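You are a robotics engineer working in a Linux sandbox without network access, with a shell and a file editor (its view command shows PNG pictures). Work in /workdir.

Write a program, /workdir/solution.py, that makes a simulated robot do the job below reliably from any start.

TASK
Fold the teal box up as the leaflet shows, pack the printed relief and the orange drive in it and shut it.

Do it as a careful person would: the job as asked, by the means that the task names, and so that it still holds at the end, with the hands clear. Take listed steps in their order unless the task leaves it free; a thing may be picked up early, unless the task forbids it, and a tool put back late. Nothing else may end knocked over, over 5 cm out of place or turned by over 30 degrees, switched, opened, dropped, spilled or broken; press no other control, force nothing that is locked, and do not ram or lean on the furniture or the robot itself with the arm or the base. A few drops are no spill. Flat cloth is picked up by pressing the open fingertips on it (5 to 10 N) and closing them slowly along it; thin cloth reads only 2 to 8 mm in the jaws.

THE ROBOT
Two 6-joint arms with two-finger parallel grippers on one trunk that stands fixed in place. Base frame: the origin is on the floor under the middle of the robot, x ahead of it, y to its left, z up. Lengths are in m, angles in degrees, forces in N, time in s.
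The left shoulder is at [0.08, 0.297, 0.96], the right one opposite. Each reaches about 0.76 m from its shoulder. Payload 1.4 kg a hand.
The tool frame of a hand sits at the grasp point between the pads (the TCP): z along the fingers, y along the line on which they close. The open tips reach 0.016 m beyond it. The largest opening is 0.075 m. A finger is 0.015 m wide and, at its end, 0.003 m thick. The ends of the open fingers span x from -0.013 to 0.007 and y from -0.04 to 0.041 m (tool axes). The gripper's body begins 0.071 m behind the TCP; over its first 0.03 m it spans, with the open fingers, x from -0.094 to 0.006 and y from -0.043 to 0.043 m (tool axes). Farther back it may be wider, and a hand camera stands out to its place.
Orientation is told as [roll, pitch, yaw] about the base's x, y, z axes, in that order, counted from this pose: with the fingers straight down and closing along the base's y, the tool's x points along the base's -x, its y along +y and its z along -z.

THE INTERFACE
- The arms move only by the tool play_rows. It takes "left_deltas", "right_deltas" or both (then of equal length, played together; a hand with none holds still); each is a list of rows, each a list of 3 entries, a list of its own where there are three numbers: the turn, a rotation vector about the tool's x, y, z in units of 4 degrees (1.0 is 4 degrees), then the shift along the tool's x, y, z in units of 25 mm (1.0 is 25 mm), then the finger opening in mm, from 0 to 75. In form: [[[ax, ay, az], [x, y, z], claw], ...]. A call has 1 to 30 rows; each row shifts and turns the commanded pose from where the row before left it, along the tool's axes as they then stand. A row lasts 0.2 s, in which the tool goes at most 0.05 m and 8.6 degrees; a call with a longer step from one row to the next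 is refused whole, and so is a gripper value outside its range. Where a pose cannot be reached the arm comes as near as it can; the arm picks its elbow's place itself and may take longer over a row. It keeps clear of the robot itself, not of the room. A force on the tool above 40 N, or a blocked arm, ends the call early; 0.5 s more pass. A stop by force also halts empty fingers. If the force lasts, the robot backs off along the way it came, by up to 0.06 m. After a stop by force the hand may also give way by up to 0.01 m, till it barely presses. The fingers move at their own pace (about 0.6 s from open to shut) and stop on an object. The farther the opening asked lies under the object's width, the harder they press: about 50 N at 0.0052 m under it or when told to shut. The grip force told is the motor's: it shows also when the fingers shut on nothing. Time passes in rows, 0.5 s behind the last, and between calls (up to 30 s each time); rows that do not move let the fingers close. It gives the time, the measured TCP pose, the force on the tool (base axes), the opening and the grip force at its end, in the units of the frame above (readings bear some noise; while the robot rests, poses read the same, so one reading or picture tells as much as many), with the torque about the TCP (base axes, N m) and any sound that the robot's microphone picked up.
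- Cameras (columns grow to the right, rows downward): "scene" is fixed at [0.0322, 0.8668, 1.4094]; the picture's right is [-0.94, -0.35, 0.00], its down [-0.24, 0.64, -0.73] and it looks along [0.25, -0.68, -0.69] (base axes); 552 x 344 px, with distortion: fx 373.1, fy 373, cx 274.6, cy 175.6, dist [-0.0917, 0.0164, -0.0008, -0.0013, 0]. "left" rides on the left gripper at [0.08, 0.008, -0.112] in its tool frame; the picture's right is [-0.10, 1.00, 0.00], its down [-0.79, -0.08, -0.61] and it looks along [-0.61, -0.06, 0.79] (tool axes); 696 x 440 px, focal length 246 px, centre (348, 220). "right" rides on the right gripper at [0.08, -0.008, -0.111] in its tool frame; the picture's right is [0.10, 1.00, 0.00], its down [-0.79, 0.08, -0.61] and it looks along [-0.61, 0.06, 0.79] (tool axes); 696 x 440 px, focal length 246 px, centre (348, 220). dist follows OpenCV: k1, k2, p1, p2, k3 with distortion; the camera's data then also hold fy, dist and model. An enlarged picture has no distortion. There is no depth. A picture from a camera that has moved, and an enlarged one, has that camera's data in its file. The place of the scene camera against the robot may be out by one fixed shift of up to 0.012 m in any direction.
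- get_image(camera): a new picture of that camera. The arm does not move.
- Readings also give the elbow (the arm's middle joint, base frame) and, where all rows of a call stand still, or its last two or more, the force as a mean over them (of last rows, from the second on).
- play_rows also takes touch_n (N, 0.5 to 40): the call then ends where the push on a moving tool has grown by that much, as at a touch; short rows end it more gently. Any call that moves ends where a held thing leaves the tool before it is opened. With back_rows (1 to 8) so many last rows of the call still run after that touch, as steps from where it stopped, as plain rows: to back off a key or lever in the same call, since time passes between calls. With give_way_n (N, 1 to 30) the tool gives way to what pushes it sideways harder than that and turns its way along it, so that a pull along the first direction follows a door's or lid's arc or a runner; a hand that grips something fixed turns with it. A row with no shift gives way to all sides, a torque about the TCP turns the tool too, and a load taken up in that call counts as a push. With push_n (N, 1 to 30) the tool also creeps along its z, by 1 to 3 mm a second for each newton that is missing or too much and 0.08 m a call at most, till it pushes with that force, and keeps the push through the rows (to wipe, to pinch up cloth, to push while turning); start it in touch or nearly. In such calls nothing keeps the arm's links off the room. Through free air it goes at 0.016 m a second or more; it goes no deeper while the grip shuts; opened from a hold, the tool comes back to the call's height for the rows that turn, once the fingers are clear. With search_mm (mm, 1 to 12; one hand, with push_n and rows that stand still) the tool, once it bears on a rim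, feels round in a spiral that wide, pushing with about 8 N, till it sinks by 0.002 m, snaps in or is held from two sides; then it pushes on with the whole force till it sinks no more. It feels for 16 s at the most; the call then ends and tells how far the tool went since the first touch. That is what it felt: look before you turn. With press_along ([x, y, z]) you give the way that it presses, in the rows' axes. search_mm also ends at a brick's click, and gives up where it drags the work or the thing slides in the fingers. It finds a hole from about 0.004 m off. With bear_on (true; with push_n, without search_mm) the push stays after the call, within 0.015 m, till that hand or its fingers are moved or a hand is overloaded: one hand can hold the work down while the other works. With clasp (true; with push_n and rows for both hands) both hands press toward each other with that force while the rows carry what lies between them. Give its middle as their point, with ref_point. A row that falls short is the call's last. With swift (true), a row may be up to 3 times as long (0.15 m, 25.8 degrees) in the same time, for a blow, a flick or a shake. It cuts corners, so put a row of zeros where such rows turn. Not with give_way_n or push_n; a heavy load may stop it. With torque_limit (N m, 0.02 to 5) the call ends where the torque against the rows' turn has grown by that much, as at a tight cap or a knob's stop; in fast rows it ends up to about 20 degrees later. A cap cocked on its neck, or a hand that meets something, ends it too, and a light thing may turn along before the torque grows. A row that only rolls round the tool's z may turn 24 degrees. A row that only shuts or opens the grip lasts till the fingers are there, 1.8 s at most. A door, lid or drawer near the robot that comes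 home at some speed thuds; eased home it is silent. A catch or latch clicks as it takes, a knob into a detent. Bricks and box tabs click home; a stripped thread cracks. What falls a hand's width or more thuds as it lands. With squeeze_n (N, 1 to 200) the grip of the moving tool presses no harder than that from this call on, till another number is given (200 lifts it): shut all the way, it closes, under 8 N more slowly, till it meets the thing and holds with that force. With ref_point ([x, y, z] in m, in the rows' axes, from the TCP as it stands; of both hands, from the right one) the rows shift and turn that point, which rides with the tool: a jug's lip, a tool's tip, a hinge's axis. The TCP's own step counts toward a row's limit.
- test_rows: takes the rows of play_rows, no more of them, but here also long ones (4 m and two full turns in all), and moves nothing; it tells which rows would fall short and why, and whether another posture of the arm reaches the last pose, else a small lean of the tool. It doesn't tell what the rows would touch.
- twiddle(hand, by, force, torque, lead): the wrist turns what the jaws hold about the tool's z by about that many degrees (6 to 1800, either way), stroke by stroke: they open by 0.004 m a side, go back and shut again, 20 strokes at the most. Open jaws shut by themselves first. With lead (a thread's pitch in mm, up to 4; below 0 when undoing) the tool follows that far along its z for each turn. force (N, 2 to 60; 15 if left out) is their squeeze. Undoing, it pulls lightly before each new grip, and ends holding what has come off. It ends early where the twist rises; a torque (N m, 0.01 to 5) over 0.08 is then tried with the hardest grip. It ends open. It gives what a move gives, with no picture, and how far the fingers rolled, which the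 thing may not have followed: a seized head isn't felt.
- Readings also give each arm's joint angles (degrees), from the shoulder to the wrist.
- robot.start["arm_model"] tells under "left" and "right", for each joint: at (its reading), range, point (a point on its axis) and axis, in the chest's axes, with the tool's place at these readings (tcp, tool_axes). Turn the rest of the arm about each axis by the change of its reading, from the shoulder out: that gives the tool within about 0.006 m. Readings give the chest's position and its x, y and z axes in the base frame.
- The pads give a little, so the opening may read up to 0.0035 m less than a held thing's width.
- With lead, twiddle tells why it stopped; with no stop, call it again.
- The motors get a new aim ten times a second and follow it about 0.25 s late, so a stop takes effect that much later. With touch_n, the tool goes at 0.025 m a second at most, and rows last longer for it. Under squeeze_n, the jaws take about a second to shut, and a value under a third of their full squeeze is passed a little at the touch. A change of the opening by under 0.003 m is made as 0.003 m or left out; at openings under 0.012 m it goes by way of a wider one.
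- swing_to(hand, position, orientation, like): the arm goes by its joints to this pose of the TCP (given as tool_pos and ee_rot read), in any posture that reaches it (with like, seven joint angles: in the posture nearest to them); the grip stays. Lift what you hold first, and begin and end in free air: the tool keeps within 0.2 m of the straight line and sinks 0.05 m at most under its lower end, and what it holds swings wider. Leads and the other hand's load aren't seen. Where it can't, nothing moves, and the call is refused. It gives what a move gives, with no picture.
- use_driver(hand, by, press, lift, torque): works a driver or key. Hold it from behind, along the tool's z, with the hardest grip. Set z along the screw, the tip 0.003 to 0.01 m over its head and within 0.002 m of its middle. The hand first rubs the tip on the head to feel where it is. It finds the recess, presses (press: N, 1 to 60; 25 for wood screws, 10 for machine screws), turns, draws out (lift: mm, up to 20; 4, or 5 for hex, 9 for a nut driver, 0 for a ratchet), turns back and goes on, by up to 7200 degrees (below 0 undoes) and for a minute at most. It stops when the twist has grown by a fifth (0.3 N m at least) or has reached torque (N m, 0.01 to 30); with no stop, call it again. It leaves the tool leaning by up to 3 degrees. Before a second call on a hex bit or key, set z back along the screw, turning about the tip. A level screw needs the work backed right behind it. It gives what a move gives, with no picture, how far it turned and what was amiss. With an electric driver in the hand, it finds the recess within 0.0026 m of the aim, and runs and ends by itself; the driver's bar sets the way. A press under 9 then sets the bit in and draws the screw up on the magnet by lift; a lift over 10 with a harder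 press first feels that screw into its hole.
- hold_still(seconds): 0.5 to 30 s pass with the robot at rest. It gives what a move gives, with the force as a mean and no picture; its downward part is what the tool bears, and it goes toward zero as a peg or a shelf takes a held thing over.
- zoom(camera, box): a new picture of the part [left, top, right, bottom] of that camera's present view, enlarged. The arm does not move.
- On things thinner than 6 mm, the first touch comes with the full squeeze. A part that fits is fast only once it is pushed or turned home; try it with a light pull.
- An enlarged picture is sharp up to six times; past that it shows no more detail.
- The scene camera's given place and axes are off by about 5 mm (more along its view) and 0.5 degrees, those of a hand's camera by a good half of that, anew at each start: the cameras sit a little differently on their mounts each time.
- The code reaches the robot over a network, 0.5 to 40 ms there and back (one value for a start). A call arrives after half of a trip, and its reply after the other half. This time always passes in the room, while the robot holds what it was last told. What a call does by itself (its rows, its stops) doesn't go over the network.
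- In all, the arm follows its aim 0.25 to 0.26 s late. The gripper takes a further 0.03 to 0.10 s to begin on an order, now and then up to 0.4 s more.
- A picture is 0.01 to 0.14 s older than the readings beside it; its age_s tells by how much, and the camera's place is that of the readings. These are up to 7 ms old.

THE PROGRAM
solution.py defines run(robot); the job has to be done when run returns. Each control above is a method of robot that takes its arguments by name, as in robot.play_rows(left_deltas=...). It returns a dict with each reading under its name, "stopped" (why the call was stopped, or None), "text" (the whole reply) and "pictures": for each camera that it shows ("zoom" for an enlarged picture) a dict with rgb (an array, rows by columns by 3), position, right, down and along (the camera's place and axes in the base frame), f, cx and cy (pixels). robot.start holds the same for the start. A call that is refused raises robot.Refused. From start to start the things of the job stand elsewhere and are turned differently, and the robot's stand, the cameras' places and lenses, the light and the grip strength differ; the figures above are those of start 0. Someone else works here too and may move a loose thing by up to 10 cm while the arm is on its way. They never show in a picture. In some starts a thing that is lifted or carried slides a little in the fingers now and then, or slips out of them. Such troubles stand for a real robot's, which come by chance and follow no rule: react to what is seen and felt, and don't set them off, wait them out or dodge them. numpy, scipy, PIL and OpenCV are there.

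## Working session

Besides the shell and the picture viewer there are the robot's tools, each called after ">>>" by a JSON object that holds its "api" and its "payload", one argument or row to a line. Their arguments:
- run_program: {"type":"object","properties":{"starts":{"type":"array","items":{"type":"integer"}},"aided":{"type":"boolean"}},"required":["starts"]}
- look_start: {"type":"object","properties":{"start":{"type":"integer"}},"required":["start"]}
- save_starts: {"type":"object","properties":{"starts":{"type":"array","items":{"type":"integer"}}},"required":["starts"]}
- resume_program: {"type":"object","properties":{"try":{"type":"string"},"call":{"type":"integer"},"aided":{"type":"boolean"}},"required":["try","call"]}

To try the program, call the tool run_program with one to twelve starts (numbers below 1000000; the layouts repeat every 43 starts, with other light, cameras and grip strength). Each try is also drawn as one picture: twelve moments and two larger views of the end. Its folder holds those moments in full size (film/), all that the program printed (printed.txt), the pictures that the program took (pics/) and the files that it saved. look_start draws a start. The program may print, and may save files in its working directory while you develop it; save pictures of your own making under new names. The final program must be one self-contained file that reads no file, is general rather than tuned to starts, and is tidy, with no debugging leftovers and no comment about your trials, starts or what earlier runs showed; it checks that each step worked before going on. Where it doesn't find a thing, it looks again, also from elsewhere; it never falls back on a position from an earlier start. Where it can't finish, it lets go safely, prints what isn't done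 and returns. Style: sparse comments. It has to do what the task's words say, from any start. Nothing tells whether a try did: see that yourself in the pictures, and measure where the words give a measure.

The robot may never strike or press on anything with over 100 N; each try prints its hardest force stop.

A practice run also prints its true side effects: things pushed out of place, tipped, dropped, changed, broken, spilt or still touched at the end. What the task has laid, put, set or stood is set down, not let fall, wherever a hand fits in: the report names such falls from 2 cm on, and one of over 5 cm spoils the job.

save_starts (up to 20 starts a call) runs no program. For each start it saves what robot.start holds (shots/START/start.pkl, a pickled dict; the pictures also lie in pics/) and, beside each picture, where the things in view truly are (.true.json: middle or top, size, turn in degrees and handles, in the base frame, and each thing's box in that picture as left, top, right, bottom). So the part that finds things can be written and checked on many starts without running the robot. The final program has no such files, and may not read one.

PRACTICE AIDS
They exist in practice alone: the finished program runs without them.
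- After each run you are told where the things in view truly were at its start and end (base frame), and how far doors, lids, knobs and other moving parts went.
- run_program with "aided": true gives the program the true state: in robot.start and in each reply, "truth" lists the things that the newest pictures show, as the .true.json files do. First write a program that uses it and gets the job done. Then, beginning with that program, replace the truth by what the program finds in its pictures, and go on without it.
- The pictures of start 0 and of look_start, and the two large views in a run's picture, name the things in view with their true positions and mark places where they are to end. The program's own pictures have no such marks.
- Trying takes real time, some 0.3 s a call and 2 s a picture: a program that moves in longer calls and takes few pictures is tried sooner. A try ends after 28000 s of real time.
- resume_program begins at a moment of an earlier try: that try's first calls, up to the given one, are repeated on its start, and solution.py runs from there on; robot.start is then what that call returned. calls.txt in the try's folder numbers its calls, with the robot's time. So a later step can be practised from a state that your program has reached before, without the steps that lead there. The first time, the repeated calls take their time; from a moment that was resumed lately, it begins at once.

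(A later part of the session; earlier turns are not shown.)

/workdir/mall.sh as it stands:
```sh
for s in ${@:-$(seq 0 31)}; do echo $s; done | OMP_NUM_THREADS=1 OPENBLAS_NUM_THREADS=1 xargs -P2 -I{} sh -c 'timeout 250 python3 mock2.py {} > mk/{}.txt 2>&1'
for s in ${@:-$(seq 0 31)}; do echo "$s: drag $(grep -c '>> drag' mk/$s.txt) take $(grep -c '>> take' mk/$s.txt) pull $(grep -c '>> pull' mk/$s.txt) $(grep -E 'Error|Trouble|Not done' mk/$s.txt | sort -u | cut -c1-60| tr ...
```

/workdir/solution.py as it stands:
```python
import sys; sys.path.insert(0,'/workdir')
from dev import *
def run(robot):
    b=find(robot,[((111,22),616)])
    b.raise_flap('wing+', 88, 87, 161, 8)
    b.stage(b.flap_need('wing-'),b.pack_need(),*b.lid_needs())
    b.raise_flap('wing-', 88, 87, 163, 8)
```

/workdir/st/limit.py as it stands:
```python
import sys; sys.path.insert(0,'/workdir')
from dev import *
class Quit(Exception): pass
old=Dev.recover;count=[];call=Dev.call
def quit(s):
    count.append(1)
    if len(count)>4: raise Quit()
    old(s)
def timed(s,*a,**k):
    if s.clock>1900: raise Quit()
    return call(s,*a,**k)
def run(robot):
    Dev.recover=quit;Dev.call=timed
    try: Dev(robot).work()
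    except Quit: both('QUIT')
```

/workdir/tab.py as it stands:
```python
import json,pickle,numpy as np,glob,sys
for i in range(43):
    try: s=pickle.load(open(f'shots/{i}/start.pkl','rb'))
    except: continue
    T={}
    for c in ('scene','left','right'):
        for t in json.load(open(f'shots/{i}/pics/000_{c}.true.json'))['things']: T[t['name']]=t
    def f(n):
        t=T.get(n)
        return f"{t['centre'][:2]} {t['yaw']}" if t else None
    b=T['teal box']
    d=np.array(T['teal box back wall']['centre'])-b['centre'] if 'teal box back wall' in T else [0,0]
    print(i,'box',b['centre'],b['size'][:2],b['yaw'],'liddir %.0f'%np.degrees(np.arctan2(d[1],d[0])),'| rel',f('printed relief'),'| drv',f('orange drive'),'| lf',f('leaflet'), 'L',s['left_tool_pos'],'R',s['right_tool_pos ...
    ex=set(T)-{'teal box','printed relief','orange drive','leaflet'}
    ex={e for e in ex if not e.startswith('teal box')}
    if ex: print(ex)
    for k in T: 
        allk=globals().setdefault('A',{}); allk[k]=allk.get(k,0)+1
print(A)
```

```bash
cd /workdir; cat runs/118_start22/log.txt
```

```text
616 >> raise_flap wing+ t=953
620 look l 111 0.91 [432.5 136.2   2.1] [11.5 -2.8 -0.9] w+=2/0
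626 sq in [-15.1   3.5] out [31.   1.2] F [ 7.6  0.3 24. ] gap 46.2 16 
628 roll in [-15.    2.4] out [16.5 14.1] F [ 5.1 -0.8 13.7] gap 33.6 0 w+=5
632 look l 123 0.88 [432.  136.3   2.4] [11.  -2.7 -0.6] w+=13/5
637 sq in [-33.6   4.2] out [34.8  3.7] F [-1.7 -1.3 23.4] gap 68.4 8 w+=9
638 roll in [-33.3   3.1] out [11.9 27.9] F [ 0.3 -0.3 17.2] gap 51.6 0 w+=17
643 look l 106 0.87 [432.9 137.    2.4] [11.9 -2.  -0.6] w+=19/17
648 sq in [-30.1   3.5] out [33.5  3.3] F [-2.2 -0.3 22.6] gap 63.6 10 
649 roll in [-32.1   2.7] out [ 9.9 26. ] F [ 0.3 -0.3 17.2] gap 48.0 2 w+=68
654 look l 106 0.88 [432.  137.6   2.7] [11.  -1.4 -0.3] w+=33/35
659 sq in [-37.7   3.8] out [28.3  3.3] F [-1.   0.  21.8] gap 66.0 5 w+=40
660 roll in [-39.7   3.1] out [-0.2 24.7] F [-1.  -0.6 19.1] gap 45.0 0 w+=100
661 over in [-36.    2.6] out [-12.4  15.9] F [ 0.7 -0.2 15.9] gap 27.0 2 w+=124
666 look l 105 0.89 [430.6 137.2   2.6] [ 9.6 -2.8 -0.4] w+=73/73
672 overfold in [-56.2   3.3] out [-22.9  11.1] F [-0.4 -0.4 22.7] gap 34.2 0 w+=160
677 look l 86 0.87 [430.1 136.1   2.6] [ 9.1 -2.9 -0.4] w+=95/95
677 >> raise_flap wing- t=1051
681 look l 107 0.88 [429.9 135.2   2.5] [ 8.9 -3.8 -0.5] w-=11/1
688 sq in [-13.3   1.6] out [30.1 -0.8] F [-5.9  0.4 23. ] gap 43.5 16 w+=95
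689 roll in [-5.2  4.4] out [26.3 19.9] F [-6.8  1.  21. ] gap 35.1 8 w-=33
693 look l 113 0.90 [428.5 134.9   2.5] [ 8.5 -4.1 -0.5] w-=12/13
697 sq in [-31.    1.8] out [32.3  1.7] F [-1.   1.1 20.6] gap 63.3 6 w-=14
698 roll in [-33.3   4.2] out [10.8 28.5] F [-3.5  0.3 21.9] gap 50.4 0 w-=68
703 look l 113 0.90 [429.8 135.3   2.8] [10.8 -4.7 -1.2] w-=33/35
708 sq in [-35.8   1.5] out [27.5  1.4] F [ 0.2 -1.7 18.5] gap 63.3 5 w-=39
709 roll in [-39.9   4.3] out [-3.  24.4] F [-2.1  0.4 20.9] gap 42.0 0 w-=100
710 over in [-37.8   4.5] out [-16.3  16.5] F [-2.6  0.1 21.7] gap 24.6 1 w-=132
715 look l 109 0.92 [429.5 135.6   3. ] [10.5 -4.4 -1. ] w-=77/78
721 overfold in [-55.4   2. ] out [-21.3   9.4] F [-2.7  1.6 18.8] gap 34.8 0 w-=158
726 look l 92 0.81 [429.2 135.5   2.7] [ 9.2 -4.5 -0.3] w-=94/94
```

```bash
cd /workdir; cp st/limit.py solution.py; time sh mall.sh 22 7 16 25 9 12; python3 tab.py 2>/dev/null | head -50
```

```text
22: drag 0 take 0 pull 0 TypeError: Card.outlines() missing 1 required positional arg| time 33 pics 0 cpu 1 
7: drag 0 take 0 pull 0 TypeError: Card.outlines() missing 1 required positional arg| time 35 pics 0 cpu 1 
16: drag 0 take 0 pull 0 TypeError: Card.outlines() missing 1 required positional arg| time 23 pics 0 cpu 1 
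25: drag 0 take 0 pull 0 TypeError: Card.outlines() missing 1 required positional arg| time 34 pics 0 cpu 1 
9: drag 0 take 0 pull 0 TypeError: Card.outlines() missing 1 required positional arg| time 32 pics 0 cpu 1 
12: drag 0 take 0 pull 0 TypeError: Card.outlines() missing 1 required positional arg| time 33 pics 0 cpu 1 
0 box [0.308, 0.232, 0.741] [0.163, 0.173] 5.0 liddir 95 | rel [0.247, -0.048] -134.0 | drv [0.475, -0.126] -61.0 | lf [0.589, 0.333] -81.0 L [0.3508, 0.2481, 0.9512] R [0.3686, -0.4616, 0.9515]
1 box [0.481, 0.116, 0.741] [0.163, 0.173] 25.0 liddir 115 | rel [0.371, -0.123] -95.0 | drv [0.58, -0.307] 36.0 | lf None L [0.2997, 0.149, 0.9963] R [0.3207, -0.5372, 0.9525]
2 box [0.364, 0.227, 0.741] [0.163, 0.173] -5.0 liddir 84 | rel [0.555, -0.152] 83.0 | drv [0.368, -0.116] -39.0 | lf None L [0.2824, 0.1771, 0.9911] R [0.3667, -0.4653, 0.9514]
3 box [0.422, -0.04, 0.741] [0.163, 0.173] -17.0 liddir 0 | rel [0.638, -0.118] -108.0 | drv [0.589, -0.315] -23.0 | lf None L [0.3687, 0.4618, 0.9521] R [0.2728, -0.5775, 0.9527]
4 box [0.47, 0.23, 0.741] [0.163, 0.173] 17.0 liddir 107 | rel [0.402, -0.025] -34.0 | drv [0.564, -0.242] 40.0 | lf None L [0.2984, 0.1486, 1.0116] R [0.276, -0.4403, 1.0008]
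5 box [0.492, 0.023, 0.741] [0.163, 0.173] -3.0 liddir 87 | rel [0.367, -0.213] 2.0 | drv [0.572, -0.335] 17.0 | lf None L [0.3257, 0.0754, 0.9509] R [0.2622, -0.5862, 0.9516]
6 box [0.485, 0.207, 0.741] [0.163, 0.173] 22.0 liddir 112 | rel [0.522, -0.043] 5.0 | drv [0.59, -0.161] 99.0 | lf None L [0.3183, 0.2359, 1.0018] R [0.3612, -0.4797, 0.9513]
7 box [0.464, 0.326, 0.741] [0.163, 0.173] 161.0 liddir 0 | rel [0.418, -0.137] -170.0 | drv [0.6, -0.067] 35.0 | lf None L [0.2456, 0.5974, 0.9541] R [0.3858, -0.4342, 0.9481]
8 box [0.437, 0.235, 0.741] [0.163, 0.173] 157.0 liddir -112 | rel [0.442, -0.136] -97.0 | drv [0.559, -0.097] 84.0 | lf None L [0.3604, 0.2349, 0.9517] R [0.3541, -0.4912, 0.9513]
9 box [0.396, 0.174, 0.741] [0.163, 0.173] 18.0 liddir 108 | rel [0.477, -0.208] -137.0 | drv [0.292, -0.022] -43.0 | lf None L [0.2882, 0.1691, 1.0055] R [0.2832, -0.4311, 1.0044]
10 box [0.447, -0.016, 0.741] [0.163, 0.173] -27.0 liddir 63 | rel [0.389, -0.267] 79.0 | drv [0.628, -0.201] -34.0 | lf None L [0.2924, 0.4172, 0.9513] R [0.3001, -0.2565, 0.9524]
11 box [0.446, 0.188, 0.741] [0.163, 0.173] 3.0 liddir 92 | rel [0.534, -0.144] -110.0 | drv [0.668, -0.03] 137.0 | lf None L [0.3138, 0.2396, 1.0042] R [0.3605, -0.4829, 0.951]
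12 box [0.417, 0.125, 0.741] [0.163, 0.173] -10.0 liddir 80 | rel [0.492, -0.099] 74.0 | drv [0.608, -0.139] -93.0 | lf None L [0.3083, 0.1215, 1.0019] R [0.2977, -0.1517, 1.0018]
13 box [0.419, 0.055, 0.741] [0.163, 0.173] -10.0 liddir 80 | rel [0.403, -0.168] 171.0 | drv [0.538, -0.239] 114.0 | lf None L [0.3264, 0.0766, 0.9503] R [0.3159, -0.237, 1.0172]
14 box [0.354, 0.146, 0.741] [0.163, 0.173] 3.0 liddir 93 | rel [0.278, -0.127] 162.0 | drv [0.431, -0.222] -103.0 | lf None L [0.2866, 0.1678, 1.0016] R [0.3398, -0.509, 0.9514]
15 box [0.347, 0.17, 0.741] [0.163, 0.173] -35.0 liddir 55 | rel [0.441, -0.057] 164.0 | drv [0.557, -0.054] 96.0 | lf None L [0.3215, 0.2283, 1.0096] R [0.2834, -0.4355, 1.0016]
16 box [0.327, 0.151, 0.741] [0.163, 0.173] -6.0 liddir 84 | rel [0.245, -0.175] 93.0 | drv [0.416, -0.299] -59.0 | lf [0.585, 0.092] -93.0 L [0.3217, 0.0925, 0.9511] R [0.3366, -0.2056, 0.9506]
17 box [0.386, 0.273, 0.741] [0.163, 0.173] -161.0 liddir -71 | rel [0.354, -0.123] -72.0 | drv [0.677, -0.1] -61.0 | lf None L [0.3404, 0.2453, 0.9513] R [0.2968, -0.4046, 0.95]
18 box [0.468, 0.146, 0.741] [0.163, 0.173] 19.0 liddir 108 | rel [0.338, -0.216] 2.0 | drv [0.648, -0.136] -53.0 | lf None L [0.2568, 0.4719, 0.9752] R [0.3352, -0.5148, 0.9528]
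19 box [0.321, 0.257, 0.741] [0.163, 0.173] 21.0 liddir 111 | rel [0.315, -0.06] 85.0 | drv [0.493, -0.045] -18.0 | lf None L [0.2984, 0.2607, 0.9515] R [0.3903, -0.4163, 0.9453]
20 box [0.424, 0.122, 0.741] [0.163, 0.173] 11.0 liddir 101 | rel [0.537, -0.167] -105.0 | drv [0.697, -0.128] -67.0 | lf None L [0.3185, 0.1029, 0.9508] R [0.2593, -0.4695, 0.9922]
21 box [0.471, 0.231, 0.741] [0.163, 0.173] -19.0 liddir 71 | rel [0.433, -0.122] 103.0 | drv [0.342, 0.006] 94.0 | lf None L [0.3255, 0.2257, 0.9518] R [0.3256, -0.0754, 0.9515]
22 box [0.404, 0.191, 0.741] [0.163, 0.173] 1.0 liddir 91 | rel [0.465, -0.17] 74.0 | drv [0.562, -0.044] 153.0 | lf None L [0.3285, 0.2125, 0.95] R [0.358, -0.4781, 0.9496]
23 box [0.327, 0.09, 0.741] [0.163, 0.173] -14.0 liddir 76 | rel [0.517, -0.281] 133.0 | drv [0.383, -0.344] -137.0 | lf None L [0.3213, 0.094, 0.9534] R [0.2295, -0.4998, 0.9996]
24 box [0.565, 0.22, 0.741] [0.163, 0.173] 43.0 liddir 133 | rel [0.424, -0.19] 96.0 | drv [0.553, -0.088] 99.0 | lf None L [0.3796, 0.2176, 0.9513] R [0.2842, -0.4336, 0.9505]
25 box [0.472, 0.271, 0.741] [0.163, 0.173] -1.0 liddir 89 | rel [0.372, -0.043] 31.0 | drv [0.472, -0.186] 22.0 | lf None L [0.2311, 0.4951, 1.0226] R [0.2864, -0.4266, 0.9499]
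26 box [0.438, 0.189, 0.741] [0.163, 0.173] -11.0 liddir 79 | rel [0.408, -0.118] 48.0 | drv [0.6, -0.124] -16.0 | lf None L [0.3101, 0.125, 0.9516] R [0.2724, -0.447, 1.0075]
27 box [0.441, 0.176, 0.741] [0.163, 0.173] -27.0 liddir 63 | rel [0.406, -0.178] -94.0 | drv [0.532, -0.125] -140.0 | lf None L [0.2444, 0.4837, 0.9836] R [0.3496, -0.4976, 0.9504]
28 box [0.321, 0.196, 0.741] [0.163, 0.173] -1.0 liddir 89 | rel [0.505, -0.111] -97.0 | drv [0.392, -0.052] -122.0 | lf None L [0.322, 0.2663, 0.9513] R [0.273, -0.0222, 0.9506]
29 box [0.439, 0.098, 0.741] [0.163, 0.173] 10.0 liddir 101 | rel [0.344, -0.226] -15.0 | drv [0.579, -0.236] -55.0 | lf None L [0.3629, 0.1623, 0.9519] R [0.2506, -0.4782, 0.9854]
30 box [0.46, 0.065, 0.741] [0.163, 0.173] -7.0 liddir 83 | rel [0.402, -0.216] 104.0 | drv [0.54, -0.227] 104.0 | lf None L [0.2614, 0.0845, 1.0011] R [0.2443, -0.483, 0.9784]
31 box [0.399, 0.151, 0.741] [0.163, 0.173] -5.0 liddir 85 | rel [0.294, -0.24] -32.0 | drv [0.418, -0.16] 93.0 | lf None L [0.3138, 0.1111, 0.9518] R [0.2665, -0.4556, 0.9964]
{'teal box': 32, 'printed relief': 32, 'teal box inside': 32, 'orange drive': 32, 'teal box right side': 28, 'teal box back wall': 30, 'teal box right back ear': 28, 'teal box front wall': 28, 'teal box right front ear': 21, 'teal box left side': 30, 'teal box wall top': 28, 'teal box inner wall': 24, 'teal box left back ear': 31, 'leaflet': 2, 'teal box left front ear': 29, 'teal box lid': 31, 'teal box left lid wing': 27, 'teal box lid flap': 10, 'teal box right lid wing': 11}
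real	0m3.263s
user	0m5.722s
sys	0m0.355s
```

```bash
cd /workdir; cat mk/22.txt | tail -20; cat mock2.py; cat src/d_eyes.py
```

```text
    try: runpy.run_path(sys.argv[2] if len(sys.argv)>2 else 'solution.py')['run'](m)
         ~~~~~~~~~~~~~~~~~~~~~~~~~~~~~~~~~~~~~~~~~~~~~~~~~~~~~~~~~~~~~~~~~~~~~~~~^^^
  File "solution.py", line 14, in run
    try: Dev(robot).work()
         ~~~~~~~~~~~~~~~^^
  File "/workdir/src/j_job.py", line 130, in work
    step()
    ~~~~^^
  File "/workdir/src/j_job.py", line 14, in prepare
    self.survey()
    ~~~~~~~~~~~^^
  File "/workdir/dev.py", line 75, in f
    r=getattr(Base,name)(s,*a,**k)
  File "/workdir/src/e_things.py", line 54, in survey
    self.ground = Ground(views, self.box)
                  ~~~~~~^^^^^^^^^^^^^^^^^
  File "/workdir/mock2.py", line 52, in ground
    sc=Picture(m.start['pictures']['scene']);init(g,[(sc,sc.T)],box);g.edge=min(g.edge,apply(box,np.vstack(CARD.outlines()))[:,0].min()-5);g.end=min(-350,min(T[k]['centre'][1]*1000-80 for k in('printed relief','orange drive')))
                                                                                                           ~~~~~~~~~~~~~^^
TypeError: Card.outlines() missing 1 required positional argument: 'angles'
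from dev import *
import runpy
cur=[]
class Mock:
    class Refused(Exception): pass
    def __init__(s,st):
        s.start=pickle.load(open(f'/workdir/shots/{st}/start.pkl','rb'));T={}
        for c in ('scene','left','right'):
            for t in json.load(open(f'/workdir/shots/{st}/pics/000_{c}.true.json'))['things']: T[t['name']]=t
        s.start['truth']=list(T.values());s.A={h:Arm(s.start,h) for h in('left','right')};s.q={h:s.A[h].q for h in s.A};s.g={h:75 for h in s.A};s.t=0;s.pics=0
    def sync(s,b):
        for a in b.arms: s.q[a.hand]=a.sent.copy();s.g[a.hand]=a.gap
    def reply(s):
        r=dict(stopped=None,text='',clock=s.t,pictures={})
        for h,a in s.A.items():
            q=s.q[h]
            if cur and getattr(cur[0],h).wrench.any(): q=getattr(cur[0],h).meant
            T=a.chain(q)[0]
            r.update({h+'_tool_pos':T[:3,3]/1000,h+'_ee_rot':Rotation.from_matrix(T[:3,:3]@np.diag([-1,1,-1])).as_euler('xyz',degrees=True),h+'_joint angles':np.insert(q,2,0),h+'_wrist_force':[0,0,0],h+'_torque':[0,0,0],h+'_finger_gap':s.g[h]/1000,h+'_grip_force':0})
        return r
    def play_rows(s,**k):
        for h,a in s.A.items():
            T=a.chain(s.q[h])[0]
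            for w,d,g in k.get(h+'_deltas',[]):
                if norm(w)*4>8.6 or norm(d)>2: raise s.Refused('step')
                T=T@shift(np.r_[np.array(d)*25,np.array(w)*4]);s.g[h]=g;s.q[h]=a.inverse(T,s.q[h])[0];s.t+=.2
        s.t+=.5;return s.reply()
    def hold_still(s,seconds): s.t+=seconds;return s.reply()
    def get_image(s,camera): s.pics+=1;return dict(pictures={camera:s.start['pictures'][camera]})
    def zoom(s,camera,box): return dict(pictures={'zoom':s.start['pictures'][camera]})
    def look(s,b,arm,scans):
        s.pics+=1;f0=b.angle('front')
        for sc in scans:
            if isinstance(sc,tuple): b.angles[sc[0]]=min(max(b.angle(sc[0])*1.5+(90 if 'ear' in sc[0] else 25),sc[1]),sc[2],67 if sc[0]=='lid' else 61 if sc[0]=='flap' else 78 if sc[0]=='top' else 90)
            elif len(sc)>1: b.angles.update({k:np.percentile([o[k] for o in sc],55) for k in sc[0]})
            else: b.angles.update(sc[0])
            if not isinstance(sc,tuple):
                if 'inner' in sc[0]: b.angles.update(front=90,top=85,inner=95);b.clicks+=1
                elif 'front' in sc[0]: b.angles['front']=min(f0+20,55)
                if 'back' in sc[0] and len(sc)>40: b.angles.update(back=89,lid=91)
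        return dict(count=100,share=1,sd={k:1 for k in NM.values()})
def fake(m):
    from t8 import P
    T={t['name']:t for t in m.start['truth']};st=int(sys.argv[1])
    def find_box(s,*a): s.box=P(T['teal box']);return [(s.left.bent(),s.sight(s.left,0))]
    def spy(s,thing,pic,eye,share=0):
        if thing.pose is None: thing.pose=P(T['printed relief' if thing.name=='relief' else 'orange drive'])
        return True
    def find(t,*a): return (1,1,t.pose) if a[2][tuple(np.int32((t.pose[:2,3]-Ground.CORNER)/5))] else None
    init=Ground.__init__
    def ground(g,views,box):
        sc=Picture(m.start['pictures']['scene']);init(g,[(sc,sc.T)],box);g.edge=min(g.edge,apply(box,np.vstack(CARD.outlines()))[:,0].min()-5);g.end=min(-350,min(T[k]['centre'][1]*1000-80 for k in('printed relief','orange drive')))
        g.field=np.where(Ground.GRID[...,0]<480,np.maximum(g.field,480-Ground.GRID[...,0]),g.field)
    slide=Dev.slide
    def sl(s,arm,path,*a): slide(s,arm,path,*a);return path[-1]@inv(path[0])
    rd=Arm.read
    def read(a,r):
        rd(a,r)
        if a.hand=='right' and abs(a.opening-40)<.01: a.opening=50
    Dev.find_box=find_box;Dev.spy=spy;Thing.find=find;Ground.__init__=ground;Dev.slide=sl;Dev.adjust=lambda s,a,v,b:b;Arm.read=read
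    pic=Picture(m.start['pictures']['left']);Dev.picture=lambda s,*a:s.views.append((pic,s.left,s.left.q)) or pic
if __name__=='__main__':
    m=Mock(int(sys.argv[1]));fake(m);lo={};cm=Arm.command;cl=Dev.call
    def call(s,*a,**k): cur[:]=[s];return cl(s,*a,**k)
    def command(a,T,gap,W):
        try: c=cm(a,T,gap,W)
        except Stopped:
            print('UNREACH',[f.name for f in __import__('traceback').extract_stack()[-6:-1]],T[:3,3],T[:3,2]*10,a.meant,a.joints(T,a.meant)[0]);raise
        if cur:
            s=cur[0];fn=next((f.name for f in __import__('traceback').extract_stack()[::-1] if f.name not in('command','go','travel','resync','<listcomp>')),'')
            def put(k,v): lo[fn+k]=min(lo.get(fn+k,(999,)),(int(v),s.n,a.hand[0],*np.int32(T[:3,3]).tolist()))
            d=apart(s);w=a.chain(c[:6])[1][3:,0].min();mg=min(*(c[:6]-a.limits[0]),*(a.limits[1]-c[:6]));miss=a.joints(T,a.meant)[1]
            if d<25: put(' apart',d)
            if w<229: put(' wrist',w)
            if mg<.5: put(' limit j%d'%np.minimum(c[:6]-a.limits[0],a.limits[1]-c[:6]).argmin(),-miss)
            elif miss>1: put(' miss',-miss)
        return c
    Arm.command=command;Dev.call=call;t0=time.time()
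    try: runpy.run_path(sys.argv[2] if len(sys.argv)>2 else 'solution.py')['run'](m)
    finally: print('time %.0f pics %d cpu %.0f'%(m.t,m.pics,time.time()-t0),lo)
from c_arm import *


class Watcher(Mover):
    """Keeps the box's place and hinge angles up to date from the hand cameras."""

    def __init__(self, robot):
        super().__init__(robot)
        self.box, self.angles, self.ground, self.views = None, {}, None, []

    def picture(self, arm, data=None):
        if not data:
            self.hold(0.5)
            data = self.call('get_image', camera=arm.hand)['pictures'][arm.hand]
        pic = Picture(data)
        for part in arm.shape(arm.opening):
            pic.hide(inv(arm.TIP) @ arm.mount, part)
        if self.ground is None:
            self.views.append((pic, arm, arm.bent()))
        else:
            # Beyond the table's edge, grey is the floor and not a part of the robot.
            pixels = np.dstack(np.indices(pic.shown.shape)[::-1])
            pic.clear[(pic.lift(arm.eye(), pixels, TABLE)[..., 0] < self.ground.edge + 10) & (pic.shown > 0)] = 1
        return pic

    def look(self, arm, options=({},), span=15):
        """options: (hinge, low, high), or a list of possible angles for the hinges that may have moved far."""
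        if len(options) == 3:
            options = [{options[0]: a} for a in np.arange(options[1], options[2] + 1, 3)]
        for span in (span, 40, 120):
            pic = self.picture(arm)
            eye = arm.eye()
            fit = CARD.track(pic, inv(self.box) @ eye, self.angles, options, span)
            if fit['count'] >= 35 and fit['share'] >= (0.45 if fit['count'] > 90 else 0.55):
                break
        else:
            raise Trouble('the box is not where it was expected')
        seen = eye @ inv(fit['T'])
        self.box = planar(*flat(seen))
        arm.fix = self.box @ inv(seen)
        arm.goal = arm.tip(arm.meant)
        self.angles = {k: a if 'ear' in k else max(a, 0) for k, a in fit['angles'].items()}
        return fit

    def facing(self, arm, p, lean=0, turn=0, roll=0):
        """A pose with the fingers down at p, leaning away from the arm's foot."""
        return pose(p, rot(Z, arm.bearing(p)) @ rpy(roll, -lean, 0) @ rot(Z, turn))

    def overlook(self, span):
        self.travel(self.left, self.facing(self.left, apply(self.box, [0, 60, 130])), 75)
        self.look(self.left, span=span)

    def park(self, arm):
        self.travel(arm, self.facing(arm, np.array([290, 430 * arm.side, TABLE + 190])), 75)

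    def sight(self, arm, yaws, pic=None):
        """Finds the box anywhere in this hand's picture."""
        pic = pic or self.picture(arm)
        guesses = [inv(B) @ arm.eye() for B in CARD.search(pic, arm.eye(), yaws, self.angles)]
        if self.ground:
            fits, least = [CARD.track(pic, T, self.angles, span=60) for T in guesses], 0.6
        else:
            fits, least = [CARD.refine(pic, T, {}, {}, (16, 12, 9, 6, 4, 3, 2, 2), (40, 40, 30, 5, 5, 8)) for T in guesses], 0.7
        return max((f for f in fits if f['count'] > 70 and f['share'] > least), key=lambda f: f['count'], default=None)

    def find_box(self, pic=None):
        arm = self.left
        yaws, spots = np.arange(-180, 180, 4), [(420, 220), (330, 30), (340, 360), (340, 190)]
        fit = self.sight(arm, yaws, pic)
        while not fit:
            if not spots:
                raise Trouble('the box is not to be seen')
            self.travel(arm, pose([*spots.pop(), TABLE + 260], rpy(0, -8, 0)), 75)
            fit = self.sight(arm, yaws)
        self.box = planar(*flat(arm.eye() @ inv(fit['T'])))
        return [(arm.bent(), fit)]

    def calibrate(self, arm, views):
        """Finds the arm's joint and camera errors from views of the flat blank."""
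        spots = apply(self.box, [[0, v, 0] for v in range(-60, 200, 20)])
        spot = spots[norm(spots[:, :2] - [380, 170 * arm.side], axis=1).argmin()]
        foot, known = arm.pivots[0] * [1, 1, 0], self.box
        out = unit(spot * [1, 1, 0] - foot)
        for back, height, lean, turn, roll in ((50, 150, 8, 0, 0), (120, 160, 5, 55, 0), (80, 105, 20, 20, -25),
                                               (80, 105, 20, -20, 25), (120, 125, 12, -55, 0)):
            for r in np.arange(min((spot - foot) @ out - back, 370 / max(out[0], 0.8)), 150, -10):
                T = self.facing(arm, foot + r * out + (TABLE + height) * Z, lean, turn, roll)
                if arm.margin(T) > 6:
                    self.travel(arm, T, 75)
                    fit = self.sight(arm, flat(self.box)[2] + np.arange(-12, 13, 3))
                    if fit:
                        views.append((arm.bent(), fit))
                        known = self.adjust(arm, views, known)
                    break
        if len(views) < 3:
            raise Trouble('the %s hand cannot see the box' % arm.hand)
        if arm is self.left:
            self.box = planar(*flat(known))
        arm.base = self.box @ inv(known)
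        arm.goal = arm.tip(arm.meant)

    def adjust(self, arm, views, box):
        """Fits the arm's errors and the box's place, as this arm would read it, to the views."""
        spread = np.array([1, 1, 1, 2.5, 2.5, 2.5, 2, 2, 3, 0.25, 0.25, 0.25, 99, 99, 3, 0.4, 0.4, 99])
        level = planar(*flat(box))
        roots = [np.linalg.cholesky(fit['H'] + 1e-6 * np.eye(6)).T / np.sqrt(fit['count']) / 0.2 for _, fit in views]

        def residuals(x):
            into = inv(level @ shift(x[12:]))
            misfit = [root @ unshift(into @ arm.eye(q, x[:12]) @ inv(fit['T'])) for root, (q, fit) in zip(roots, views)]
            return np.r_[np.ravel(misfit), x / spread]

        x = least_squares(residuals, np.r_[arm.error, np.zeros(6)], loss='soft_l1', f_scale=3).x
        arm.error = x[:12]
        arm.goal = arm.tip(arm.meant)
        return level @ shift(x[12:])

    def angle(self, *names):
        return sum(self.angles.get(name, 0) for name in names)


class Crease:
    """Hand poses in the plane across a crease: s runs outward from it, z up from the table."""

    def __init__(self, job, arm, at, way, flip, lean=0, room=56):
        self.job, self.arm, self.origin, self.way = job, arm, np.r_[at, 0.0], np.r_[way, 0.0]
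        self.flip, self.lean, self.room, self.lead = flip, lean, room, np.zeros(2)

    def tips(self, s, z, roll, gap, force=(0, 0), outer=False, shut=None):
        """Puts the inner (or outer) fingertip at s, z; a positive roll lifts the outer one."""
        across = self.way * cos(roll) + Z * sin(roll)
        R = frame(self.way * sin(roll) - Z * cos(roll), self.flip * np.cross(Z, self.way)) @ rot(Y, -self.lean)
        half = -gap / 2 if outer else gap / 2
        T = self.job.box @ pose(self.origin + s * self.way + z * Z + half * across, R)
        push = self.job.box[:3, :3] @ (force[0] * self.way + force[1] * Z)
        return aim(T, gap if shut is None else shut, push, -half * np.sign(R[:, 1] @ across))

    def where(self):
        """Measured (s, z) of the inner and the outer fingertip."""
        T = inv(self.job.box) @ self.arm.tip()
        half = T[:3, 1] * np.sign(T[:3, 1] @ self.way) * self.arm.opening / 2
        return (T[:3, 3] - self.origin + [-half, half]) @ np.c_[self.way, Z]
```

```bash
cd /workdir; cat src/b_vision.py
```

```text
from a_geom import *


class Picture:
    """An undistorted picture with its colour classes. Pixels count from the first pixel's middle."""

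    def __init__(self, data):
        self.f = np.array([data['f'], data.get('fy', data['f'])])
        self.c = np.array([data['cx'], data['cy']]) - 0.5
        rgb = np.ascontiguousarray(data['rgb'])
        if data.get('dist') is not None:
            K = np.array([[self.f[0], 0, self.c[0]], [0, self.f[1], self.c[1]], [0, 0, 1]])
            rgb = cv2.undistort(rgb, K, np.array(data['dist'], float))
        axes = np.array([data['right'], data['down'], data['along']]).T
        self.T = pose(1000 * np.array(data['position']), Rotation.from_matrix(axes).as_matrix())
        self.rgb, self.shown = rgb, np.ones(rgb.shape[:2], 'f4')
        r, g, b = cv2.split(cv2.GaussianBlur(rgb.astype('f4'), (0, 0), 0.5))
        self.level = 0.5 * (g + b) - 0.72 * r
        self.teal = np.clip((np.minimum(g, 1.25 * b) - r) / (g + r + 20) / 0.16 - 0.45, 0, 1)
        grey = (self.teal < 0.5) & (r - b < 0.12 * (r + b) + 6) & (r < 105)
        robot = cv2.morphologyEx(grey.astype('u1'), cv2.MORPH_OPEN, np.ones((5, 5), 'u1'))
        self.clear = 1 - cv2.dilate(robot, np.ones((3, 3), 'u1')).astype('f4')
        self.sort()

    def sort(self):
        """Tells wood and orange from the rest, by their tint against the table's."""
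        r, g, b = cv2.split(cv2.GaussianBlur(self.rgb.astype('f4'), (0, 0), 0.8) + 6)
        red, yellow = np.log(r / g), np.log(g / b)
        likely = (red > 0.02) & (red < 0.42) & (yellow > 0.27) & (yellow < 0.75) & (g > 45)
        if likely.any():
            red, yellow, g = red - np.median(red[likely]), yellow - np.median(yellow[likely]), g / np.median(g[likely])
        self.orange = ((red > 0.25) & (yellow > 0.08) | (red > 0.05) & (yellow > 0.3)) & (g > 0.15)
        self.wood = (red > -0.22) & (red + yellow > -0.27) & (yellow > -0.22) & (g > 0.27) & ~self.orange

    def outline(self, T, P):
        return cv2.convexHull(np.clip(self.project(T, P), -3000, 3000).astype('f4'))[:, 0]

    def hide(self, T, P, rim=5):
        cv2.fillConvexPoly(self.shown, self.outline(T, P).astype('i4'), 0)
        cv2.polylines(self.shown, [self.outline(T, P).astype('i4')], True, 0, 2 * rim)

    def project(self, T, P):
        Q = (P - T[:3, 3]) @ T[:3, :3]
        return Q[..., :2] / np.maximum(Q[..., 2:], 1) * self.f + self.c

    def rays(self, T, px):
        d = (np.asarray(px, float) - self.c) / self.f
        return np.concatenate([d, np.ones_like(d[..., :1])], -1) @ T[:3, :3].T

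    def lift(self, T, px, z):
        d = self.rays(T, px)
        return T[:3, 3] + d * (z - T[2, 3]) / np.minimum(d[..., 2:], -1e-3)

    def inside(self, px, margin=3):
        return ((px > margin) & (px < np.array(self.teal.shape[::-1]) - 1 - margin)).all(-1)


def both(half):
    return half + [(-u, v) for u, v in half[::-1]]


def blank():
    """Panels in the box's frame (u to the right, v to the lid): parent, hinge, its way out, outlines."""
    panels = {
        'base': (None, (0, 0), (0, 1), [both([(81.5, -86.6), (81.5, 86.7)])]),
        'front': ('base', (0, -86.6), (0, -1), [both([(82.2, -129.5), (82.2, -86.6)])]),
        'top': ('front', (0, -129.5), (0, -1), [both([(78.4, -136.3), (78.4, -129.5)])]),
        'inner': ('top', (0, -136.3), (0, -1), [both([(75.4, -176.6), (78.2, -136.3)])] + [
            [(s * u, v) for u, v in ((27.5, -176.6), (29, -179.5), (60, -179.5), (61.5, -176.6))] for s in (1, -1)]),
        'back': ('base', (0, 86.7), (0, 1), [both([(81, 86.7), (81, 129.7)])]),
        'lid': ('back', (0, 129.7), (0, 1), [both([(77.1, 129.7), (77.1, 292.5)])]),
        'flap': ('lid', (0, 292.5), (0, 1), [both([(71, 292.5), (60, 324.5)])])}
    for s, k in ((1, '+'), (-1, '-')):
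        for name, parent, (u, v), (du, dv), outline in (
                ('side', 'base', (81.5, 0), (1, 0), [(81.5, -83.2), (123.3, -83.2), (123.3, 83.2), (81.5, 83.2)]),
                ('front ear', 'side' + k, (0, -83.2), (0, -1),
                 [(84, -83.2), (121.6, -83.2), (121.6, -121), (112, -138.4), (84, -138.4)]),
                ('back ear', 'side' + k, (0, 83.2), (0, 1),
                 [(84, 83.2), (121.6, 83.2), (121.6, 113), (112, 132.4), (84, 132.4)]),
                ('wing', 'lid', (77.1, 0), (1, 0),
                 [(77.1, 135), (86, 138), (97, 148), (105, 160), (110.6, 172), (110.6, 270), (77.1, 283)])):
            panels[name + k] = (parent, (s * u, v), (s * du, dv), [[(s * a, b) for a, b in outline]])
    return panels


class Card:
    """The mailer as convex plates on hinges."""
    PANELS = blank()
    NAMES = list(PANELS)

    def __init__(self):
        plates = [(i, np.array(o, float)) for i, p in enumerate(self.PANELS.values()) for o in p[3]]
        self.owner = np.array([i for i, _ in plates])
        self.planes = np.tile([0, 0, 1, -1e3], (len(plates), 9, 1))
        self.cut = np.zeros((len(plates), 9), bool)
        edges = []
        for j, (i, o) in enumerate(plates):
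            self.planes[j, :2] = [0, 0, 1, -3], [0, 0, -1, 0]
            for k, (a, b) in enumerate(zip(o, np.roll(o, -1, 0)), 2):
                t = unit(b - a)
                n = np.array([t[1], -t[0]])
                n *= np.sign(n @ (a - o.mean(0)))
                self.planes[j, k] = [*n, 0, -n @ a]
                beyond = tuple((a + b) / 2 + 0.3 * n)
                self.cut[j, k] = all(cv2.pointPolygonTest(p.astype('f4'), beyond, False) < 0 for _, p in plates)
                edges += [(*(a + t * d), z, *t, 0, i, self.cut[j, k])
                          for d in np.arange(3, norm(b - a) - 2, 4) for z in (0, 3)]
        edges = np.array(edges)
        self.points, self.along = edges[:, :3], edges[:, 3:6]
        self.panel, self.sharp = edges[:, 6].astype(int), edges[:, 7] > 0

    def outlines(self, angles):
        return [apply(F, np.c_[outline, np.zeros(len(outline))])
                for F, panel in zip(self.frames(angles), self.PANELS.values()) for outline in panel[3]]

    def frames(self, angles):
        out = {None: np.eye(4)}
        for name, (parent, at, way, _) in self.PANELS.items():
            R, p = rot((way[1], -way[0], 0), angles.get(name, 0)), np.array([*at, 1.5])
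            out[name] = out[parent] @ pose(p - R @ p, R)
        return np.array([out[name] for name in self.NAMES])

    def branch(self, names):
        """Tells which panels move with these hinges."""
        moved = set(names)
        for name, panel in self.PANELS.items():
            if panel[0] in moved:
                moved.add(name)
        return np.array([name in moved for name in self.NAMES])

    def place(self, F, index):
        G = F[self.panel[index]]
        return np.einsum('nij,nj->ni', G[:, :3, :3], self.points[index]) + G[:, :3, 3]

    def cast(self, F, eye, rays, panels=None):
        """Depth of the first hit along each ray, and whether a teal face shows there."""
        depth, teal = np.full(len(rays), np.inf, 'f4'), np.zeros(len(rays), bool)
        rays = rays.T.astype('f4')
        for planes, cut, i in zip(self.planes, self.cut, self.owner):
            if panels is None or panels[i]:
                planes = planes @ inv(F[i])
                slope = planes[:, :3].astype('f4') @ rays + np.float32(1e-9)
                t = -(planes @ np.r_[eye, 1]).astype('f4')[:, None] / slope
                enter = np.where(slope < 0, t, -1)
                near = enter.max(0)
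                hit = (near > 0) & (near < np.where(slope > 0, t, np.inf).min(0)) & (near < depth)
                depth[hit], teal[hit] = near[hit], ~cut[enter[:, hit].argmax(0)]
        return depth, teal

    def contour(self, pic, T, F):
        """The edge points where teal should end in the picture, and the normals out of the teal."""
        P = self.place(F, slice(None))
        px = pic.project(T, P)
        index = np.where(pic.inside(px) & ((P - T[:3, 3]) @ T[:3, 2] > 30))[0]
        px = px[index]
        along = np.einsum('nij,nj->ni', F[self.panel[index], :3, :3], self.along[index])
        t = pic.project(T, P[index] + along) - px
        n = t[:, ::-1] * [1, -1] / (norm(t, axis=1)[:, None] + 1e-9)
        probes = px + np.array([-2, -0.12, 0.12, 2])[:, None, None] * n
        teal = self.cast(F, T[:3, 3], pic.rays(T, probes).reshape(-1, 3))[1].reshape(4, -1)
        keep = (teal[0] == teal[1]) & (teal[1] != teal[2]) & (teal[2] == teal[3])
        return index[keep], px[keep], (n * np.where(teal[1], 1, -1)[:, None])[keep]

    def slide(self, pic, T, angles, unsure, span):
        """Coarse search for the box's place on the table."""
        F = self.frames(angles)
        index, _, n = self.contour(pic, T, F)
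        use = np.where(~self.branch(unsure)[self.panel[index]])[0]
        use = use[::len(use) // 220 + 1]
        P, n = self.place(F, index[use]), n[use]
        coarse = max(span / 40, 1)
        teal, n = cv2.GaussianBlur(pic.teal, (0, 0), 1.3 * coarse ** 1.5), 2.2 * coarse ** 1.5 * n
        steps = np.arange(-span, span + 0.1, 2.5 * coarse)
        grid = np.stack(np.meshgrid(steps, steps, [0.0]), -1).reshape(-1, 1, 3)
        best = (-np.inf, T)
        for yaw in steps[len(steps) // 2 % 2::2] / 4:
            px = pic.project(T, P @ rot(Z, yaw).T + grid)
            step = sample(teal, px - n) - sample(teal, px + n)
            score = (step * sample(pic.clear, px + n)).sum(1) - 0.02 * (norm(grid[:, 0], axis=1) + 3 * abs(yaw))
            if score.max() > best[0]:
                best = (score.max(), inv(pose(grid[score.argmax(), 0], rot(Z, yaw))) @ T)
        return best[1]

    def scan(self, pic, T, angles, options):
        """The few distinct sets of hinge angles that paint the picture best."""
        moving = self.branch(options[0])
        frames = [self.frames({**angles, **option}) for option in options]
        region = np.zeros(pic.teal.shape, 'u1')
        for F in frames:
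            px = pic.project(T, self.place(F, moving[self.panel]))
            cv2.fillConvexPoly(region, cv2.convexHull(np.clip(px, -2000, 2000).astype('i4')), 1)
        rows, cols = np.nonzero(region * (pic.clear > 0))
        pick = np.random.default_rng(0).permutation(len(rows))[:7000]
        rows, cols = rows[pick], cols[pick]
        rays, seen = pic.rays(T, np.c_[cols, rows]), pic.teal[rows, cols]
        depth, teal = self.cast(frames[0], T[:3, 3], rays, ~moving)
        costs = []
        for F in frames:
            d, t = self.cast(F, T[:3, 3], rays, moving)
            costs.append(np.abs(np.where(d < depth, t, teal) - seen).sum())
        picks = []
        for option in (options[i] for i in np.argsort(costs)):
            if len(picks) < 4 and all(max(abs(option[k] - pick[k]) for k in option) > 10 for pick in picks):
                picks.append(option)
        return picks

    def search(self, pic, T, yaws, angles):
        """The likeliest places of the box in a picture, best first."""
        cell, corner = 5.0, np.array([-100, -600])
        rows, cols = np.mgrid[:300, :230]
        px = pic.project(T, np.dstack([corner[0] + cell * cols, corner[1] + cell * rows, 0 * rows + TABLE]))
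        seen = sample((2 * pic.teal - 1) * pic.clear, px).astype('f4')
        found, outlines = [], self.outlines(angles)
        for yaw in yaws:
            shape = np.zeros((151, 151), 'u1')
            for outline in outlines:
                cv2.fillConvexPoly(shape, np.int32(16 * (outline @ rot(Z, yaw)[:2].T / cell + 75)), 1, shift=4)
            pattern = 2 * shape.astype('f4') - cv2.dilate(shape, np.ones((11, 11), 'u1'))
            _, score, _, at = cv2.minMaxLoc(cv2.filter2D(seen, -1, pattern, borderType=cv2.BORDER_CONSTANT))
            found.append((score / shape.sum(), *(corner + cell * np.array(at)), yaw))
        found.sort(reverse=True)
        rivals = [f for f in found if abs(wrap(f[3] - found[0][3])) > 150]
        return [planar(*f[1:]) for f in found[:1] + rivals[:1] if f[0] > 0.1]

    def edges(self, pic, px, n, reach):
        s = np.arange(-reach - 2, reach + 2.1, 0.5)
        line = px[:, None] + s[:, None] * n[:, None]
        level, teal, clear = sample(pic.level, line), sample(pic.teal, line), sample(pic.clear, line)
        slope = level[:, 2:-4] + level[:, 1:-5] - level[:, 4:-2] - level[:, 5:-1]
        middle, low = slope[:, 1:-1], np.minimum(teal[:, 6:-2], teal[:, 8:])
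        peak = (middle >= slope[:, :-2]) & (middle >= slope[:, 2:]) & (middle > 10)
        peak &= (teal[:, :-8] > 0.7) & (low < 0.45) & (clear[:, 8:] > 0.9) & (clear[:, 4:-4] > 0.9)
        i = np.where(peak, np.abs(s[4:-4]), 99).argmin(1)
        k = np.arange(len(px))
        a, b, c = slope[k, i], slope[k, i + 1], slope[k, i + 2]
        offset = s[4:-4][i] + 0.25 * (a - c) / np.minimum(a - 2 * b + c, -1e-3)
        return px + offset[:, None] * n, peak.any(1), clear[:, len(s) // 2 - 4:len(s) // 2 + 5].min(1) > 0.9

    def refine(self, pic, T, angles, loose, reaches, spread=(20, 20, 3, 1, 1, 5)):
        """Fits the camera's place T in the box's frame and the loose hinges to the teal edges."""
        names, angles = list(loose), dict(angles)
        prior = 1 / np.r_[spread, [loose[k] for k in names]] ** 2
        total = np.zeros(len(prior))
        for reach in reaches:
            F = self.frames(angles)
            index, px, n = self.contour(pic, T, F)
            found, ok, clear = self.edges(pic, px, n, reach)
            index, px, n, found = index[ok], px[ok], n[ok], found[ok]
            P = self.place(F, index)
            moved = [pic.project(shift(0.01 * e) @ T, P) for e in np.eye(6)]
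            moved += [pic.project(T, self.place(self.frames({**angles, k: angles.get(k, 0) + 0.01}), index)) for k in names]
            J = np.array([((m - px) * n).sum(1) / 0.01 for m in moved]).T
            r0, x = ((px - found) * n).sum(1), np.zeros(len(prior))
            for _ in range(4):
                r = r0 + J @ x
                w = np.where(self.sharp[index], 1, 0.2) / (1 + (r / (0.25 * reach)) ** 2)
                H = J.T @ (J * w[:, None])
                x = -np.linalg.solve(H + np.diag(prior), J.T @ (w * r0) + prior * total)
            total += x
            T = shift(x[:6]) @ T
            angles.update({k: angles.get(k, 0) + d for k, d in zip(names, x[6:])})
        good = np.abs(r0 + J @ x) < 1
        sd = np.sqrt(np.diag(inv(H + np.diag(prior))))
        return dict(T=T, angles=angles, count=good.sum(), share=good.sum() / max(clear.sum(), 1), H=H[:6, :6],
                    sd=dict(zip(names, sd[6:])), spread=sd[:6])

    def track(self, pic, T, angles, options=({},), span=15):
        """options: the possible angles of the hinges that may have moved far."""
        for wide in (span, 20) if span > 40 else (span,):
            T = self.slide(pic, T, angles, options[0], wide)
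        loose = dict.fromkeys(angles, 2.5)
        if options[0]:
            T = self.refine(pic, T, angles, {**loose, **dict.fromkeys(options[0], 20)}, (4, 3))['T']
            options = self.scan(pic, T, angles, options)
        fits = [self.refine(pic, T, {**angles, **option}, {**loose, **dict.fromkeys(option, 5)}, (6, 4, 3, 2, 2)) for option in options]
        return fits[np.argmax([fit['share'] - 0.02 * rank for rank, fit in enumerate(fits)])]


CARD = Card()
```

```bash
cd /workdir; sed -i 's/CARD.outlines()/CARD.outlines({})/' mock2.py; grep -n "outlines(" src/*.py; time sh mall.sh 22 7 16 25
```

```text
src/b_vision.py:112:    def outlines(self, angles):
src/b_vision.py:213:        found, outlines = [], self.outlines(angles)
src/b_world.py:20:        for outline in CARD.outlines({}):
22: drag 1 take 3 pull 0  time 659 pics 38 cpu 11 tuck apart 21 358 r 362 84 853
7: drag 4 take 2 pull 0  time 683 pics 41 cpu 10 tuck apart 21 373 r 362 84 853
16: drag 2 take 2 pull 0  time 645 pics 39 cpu 10 tuck apart 21 344 r 355 101 853
25: drag 1 take 3 pull 0  time 658 pics 38 cpu 11 tuck apart 21 358 r 362 84 853
real	0m22.152s
user	0m42.411s
sys	0m0.288s
```

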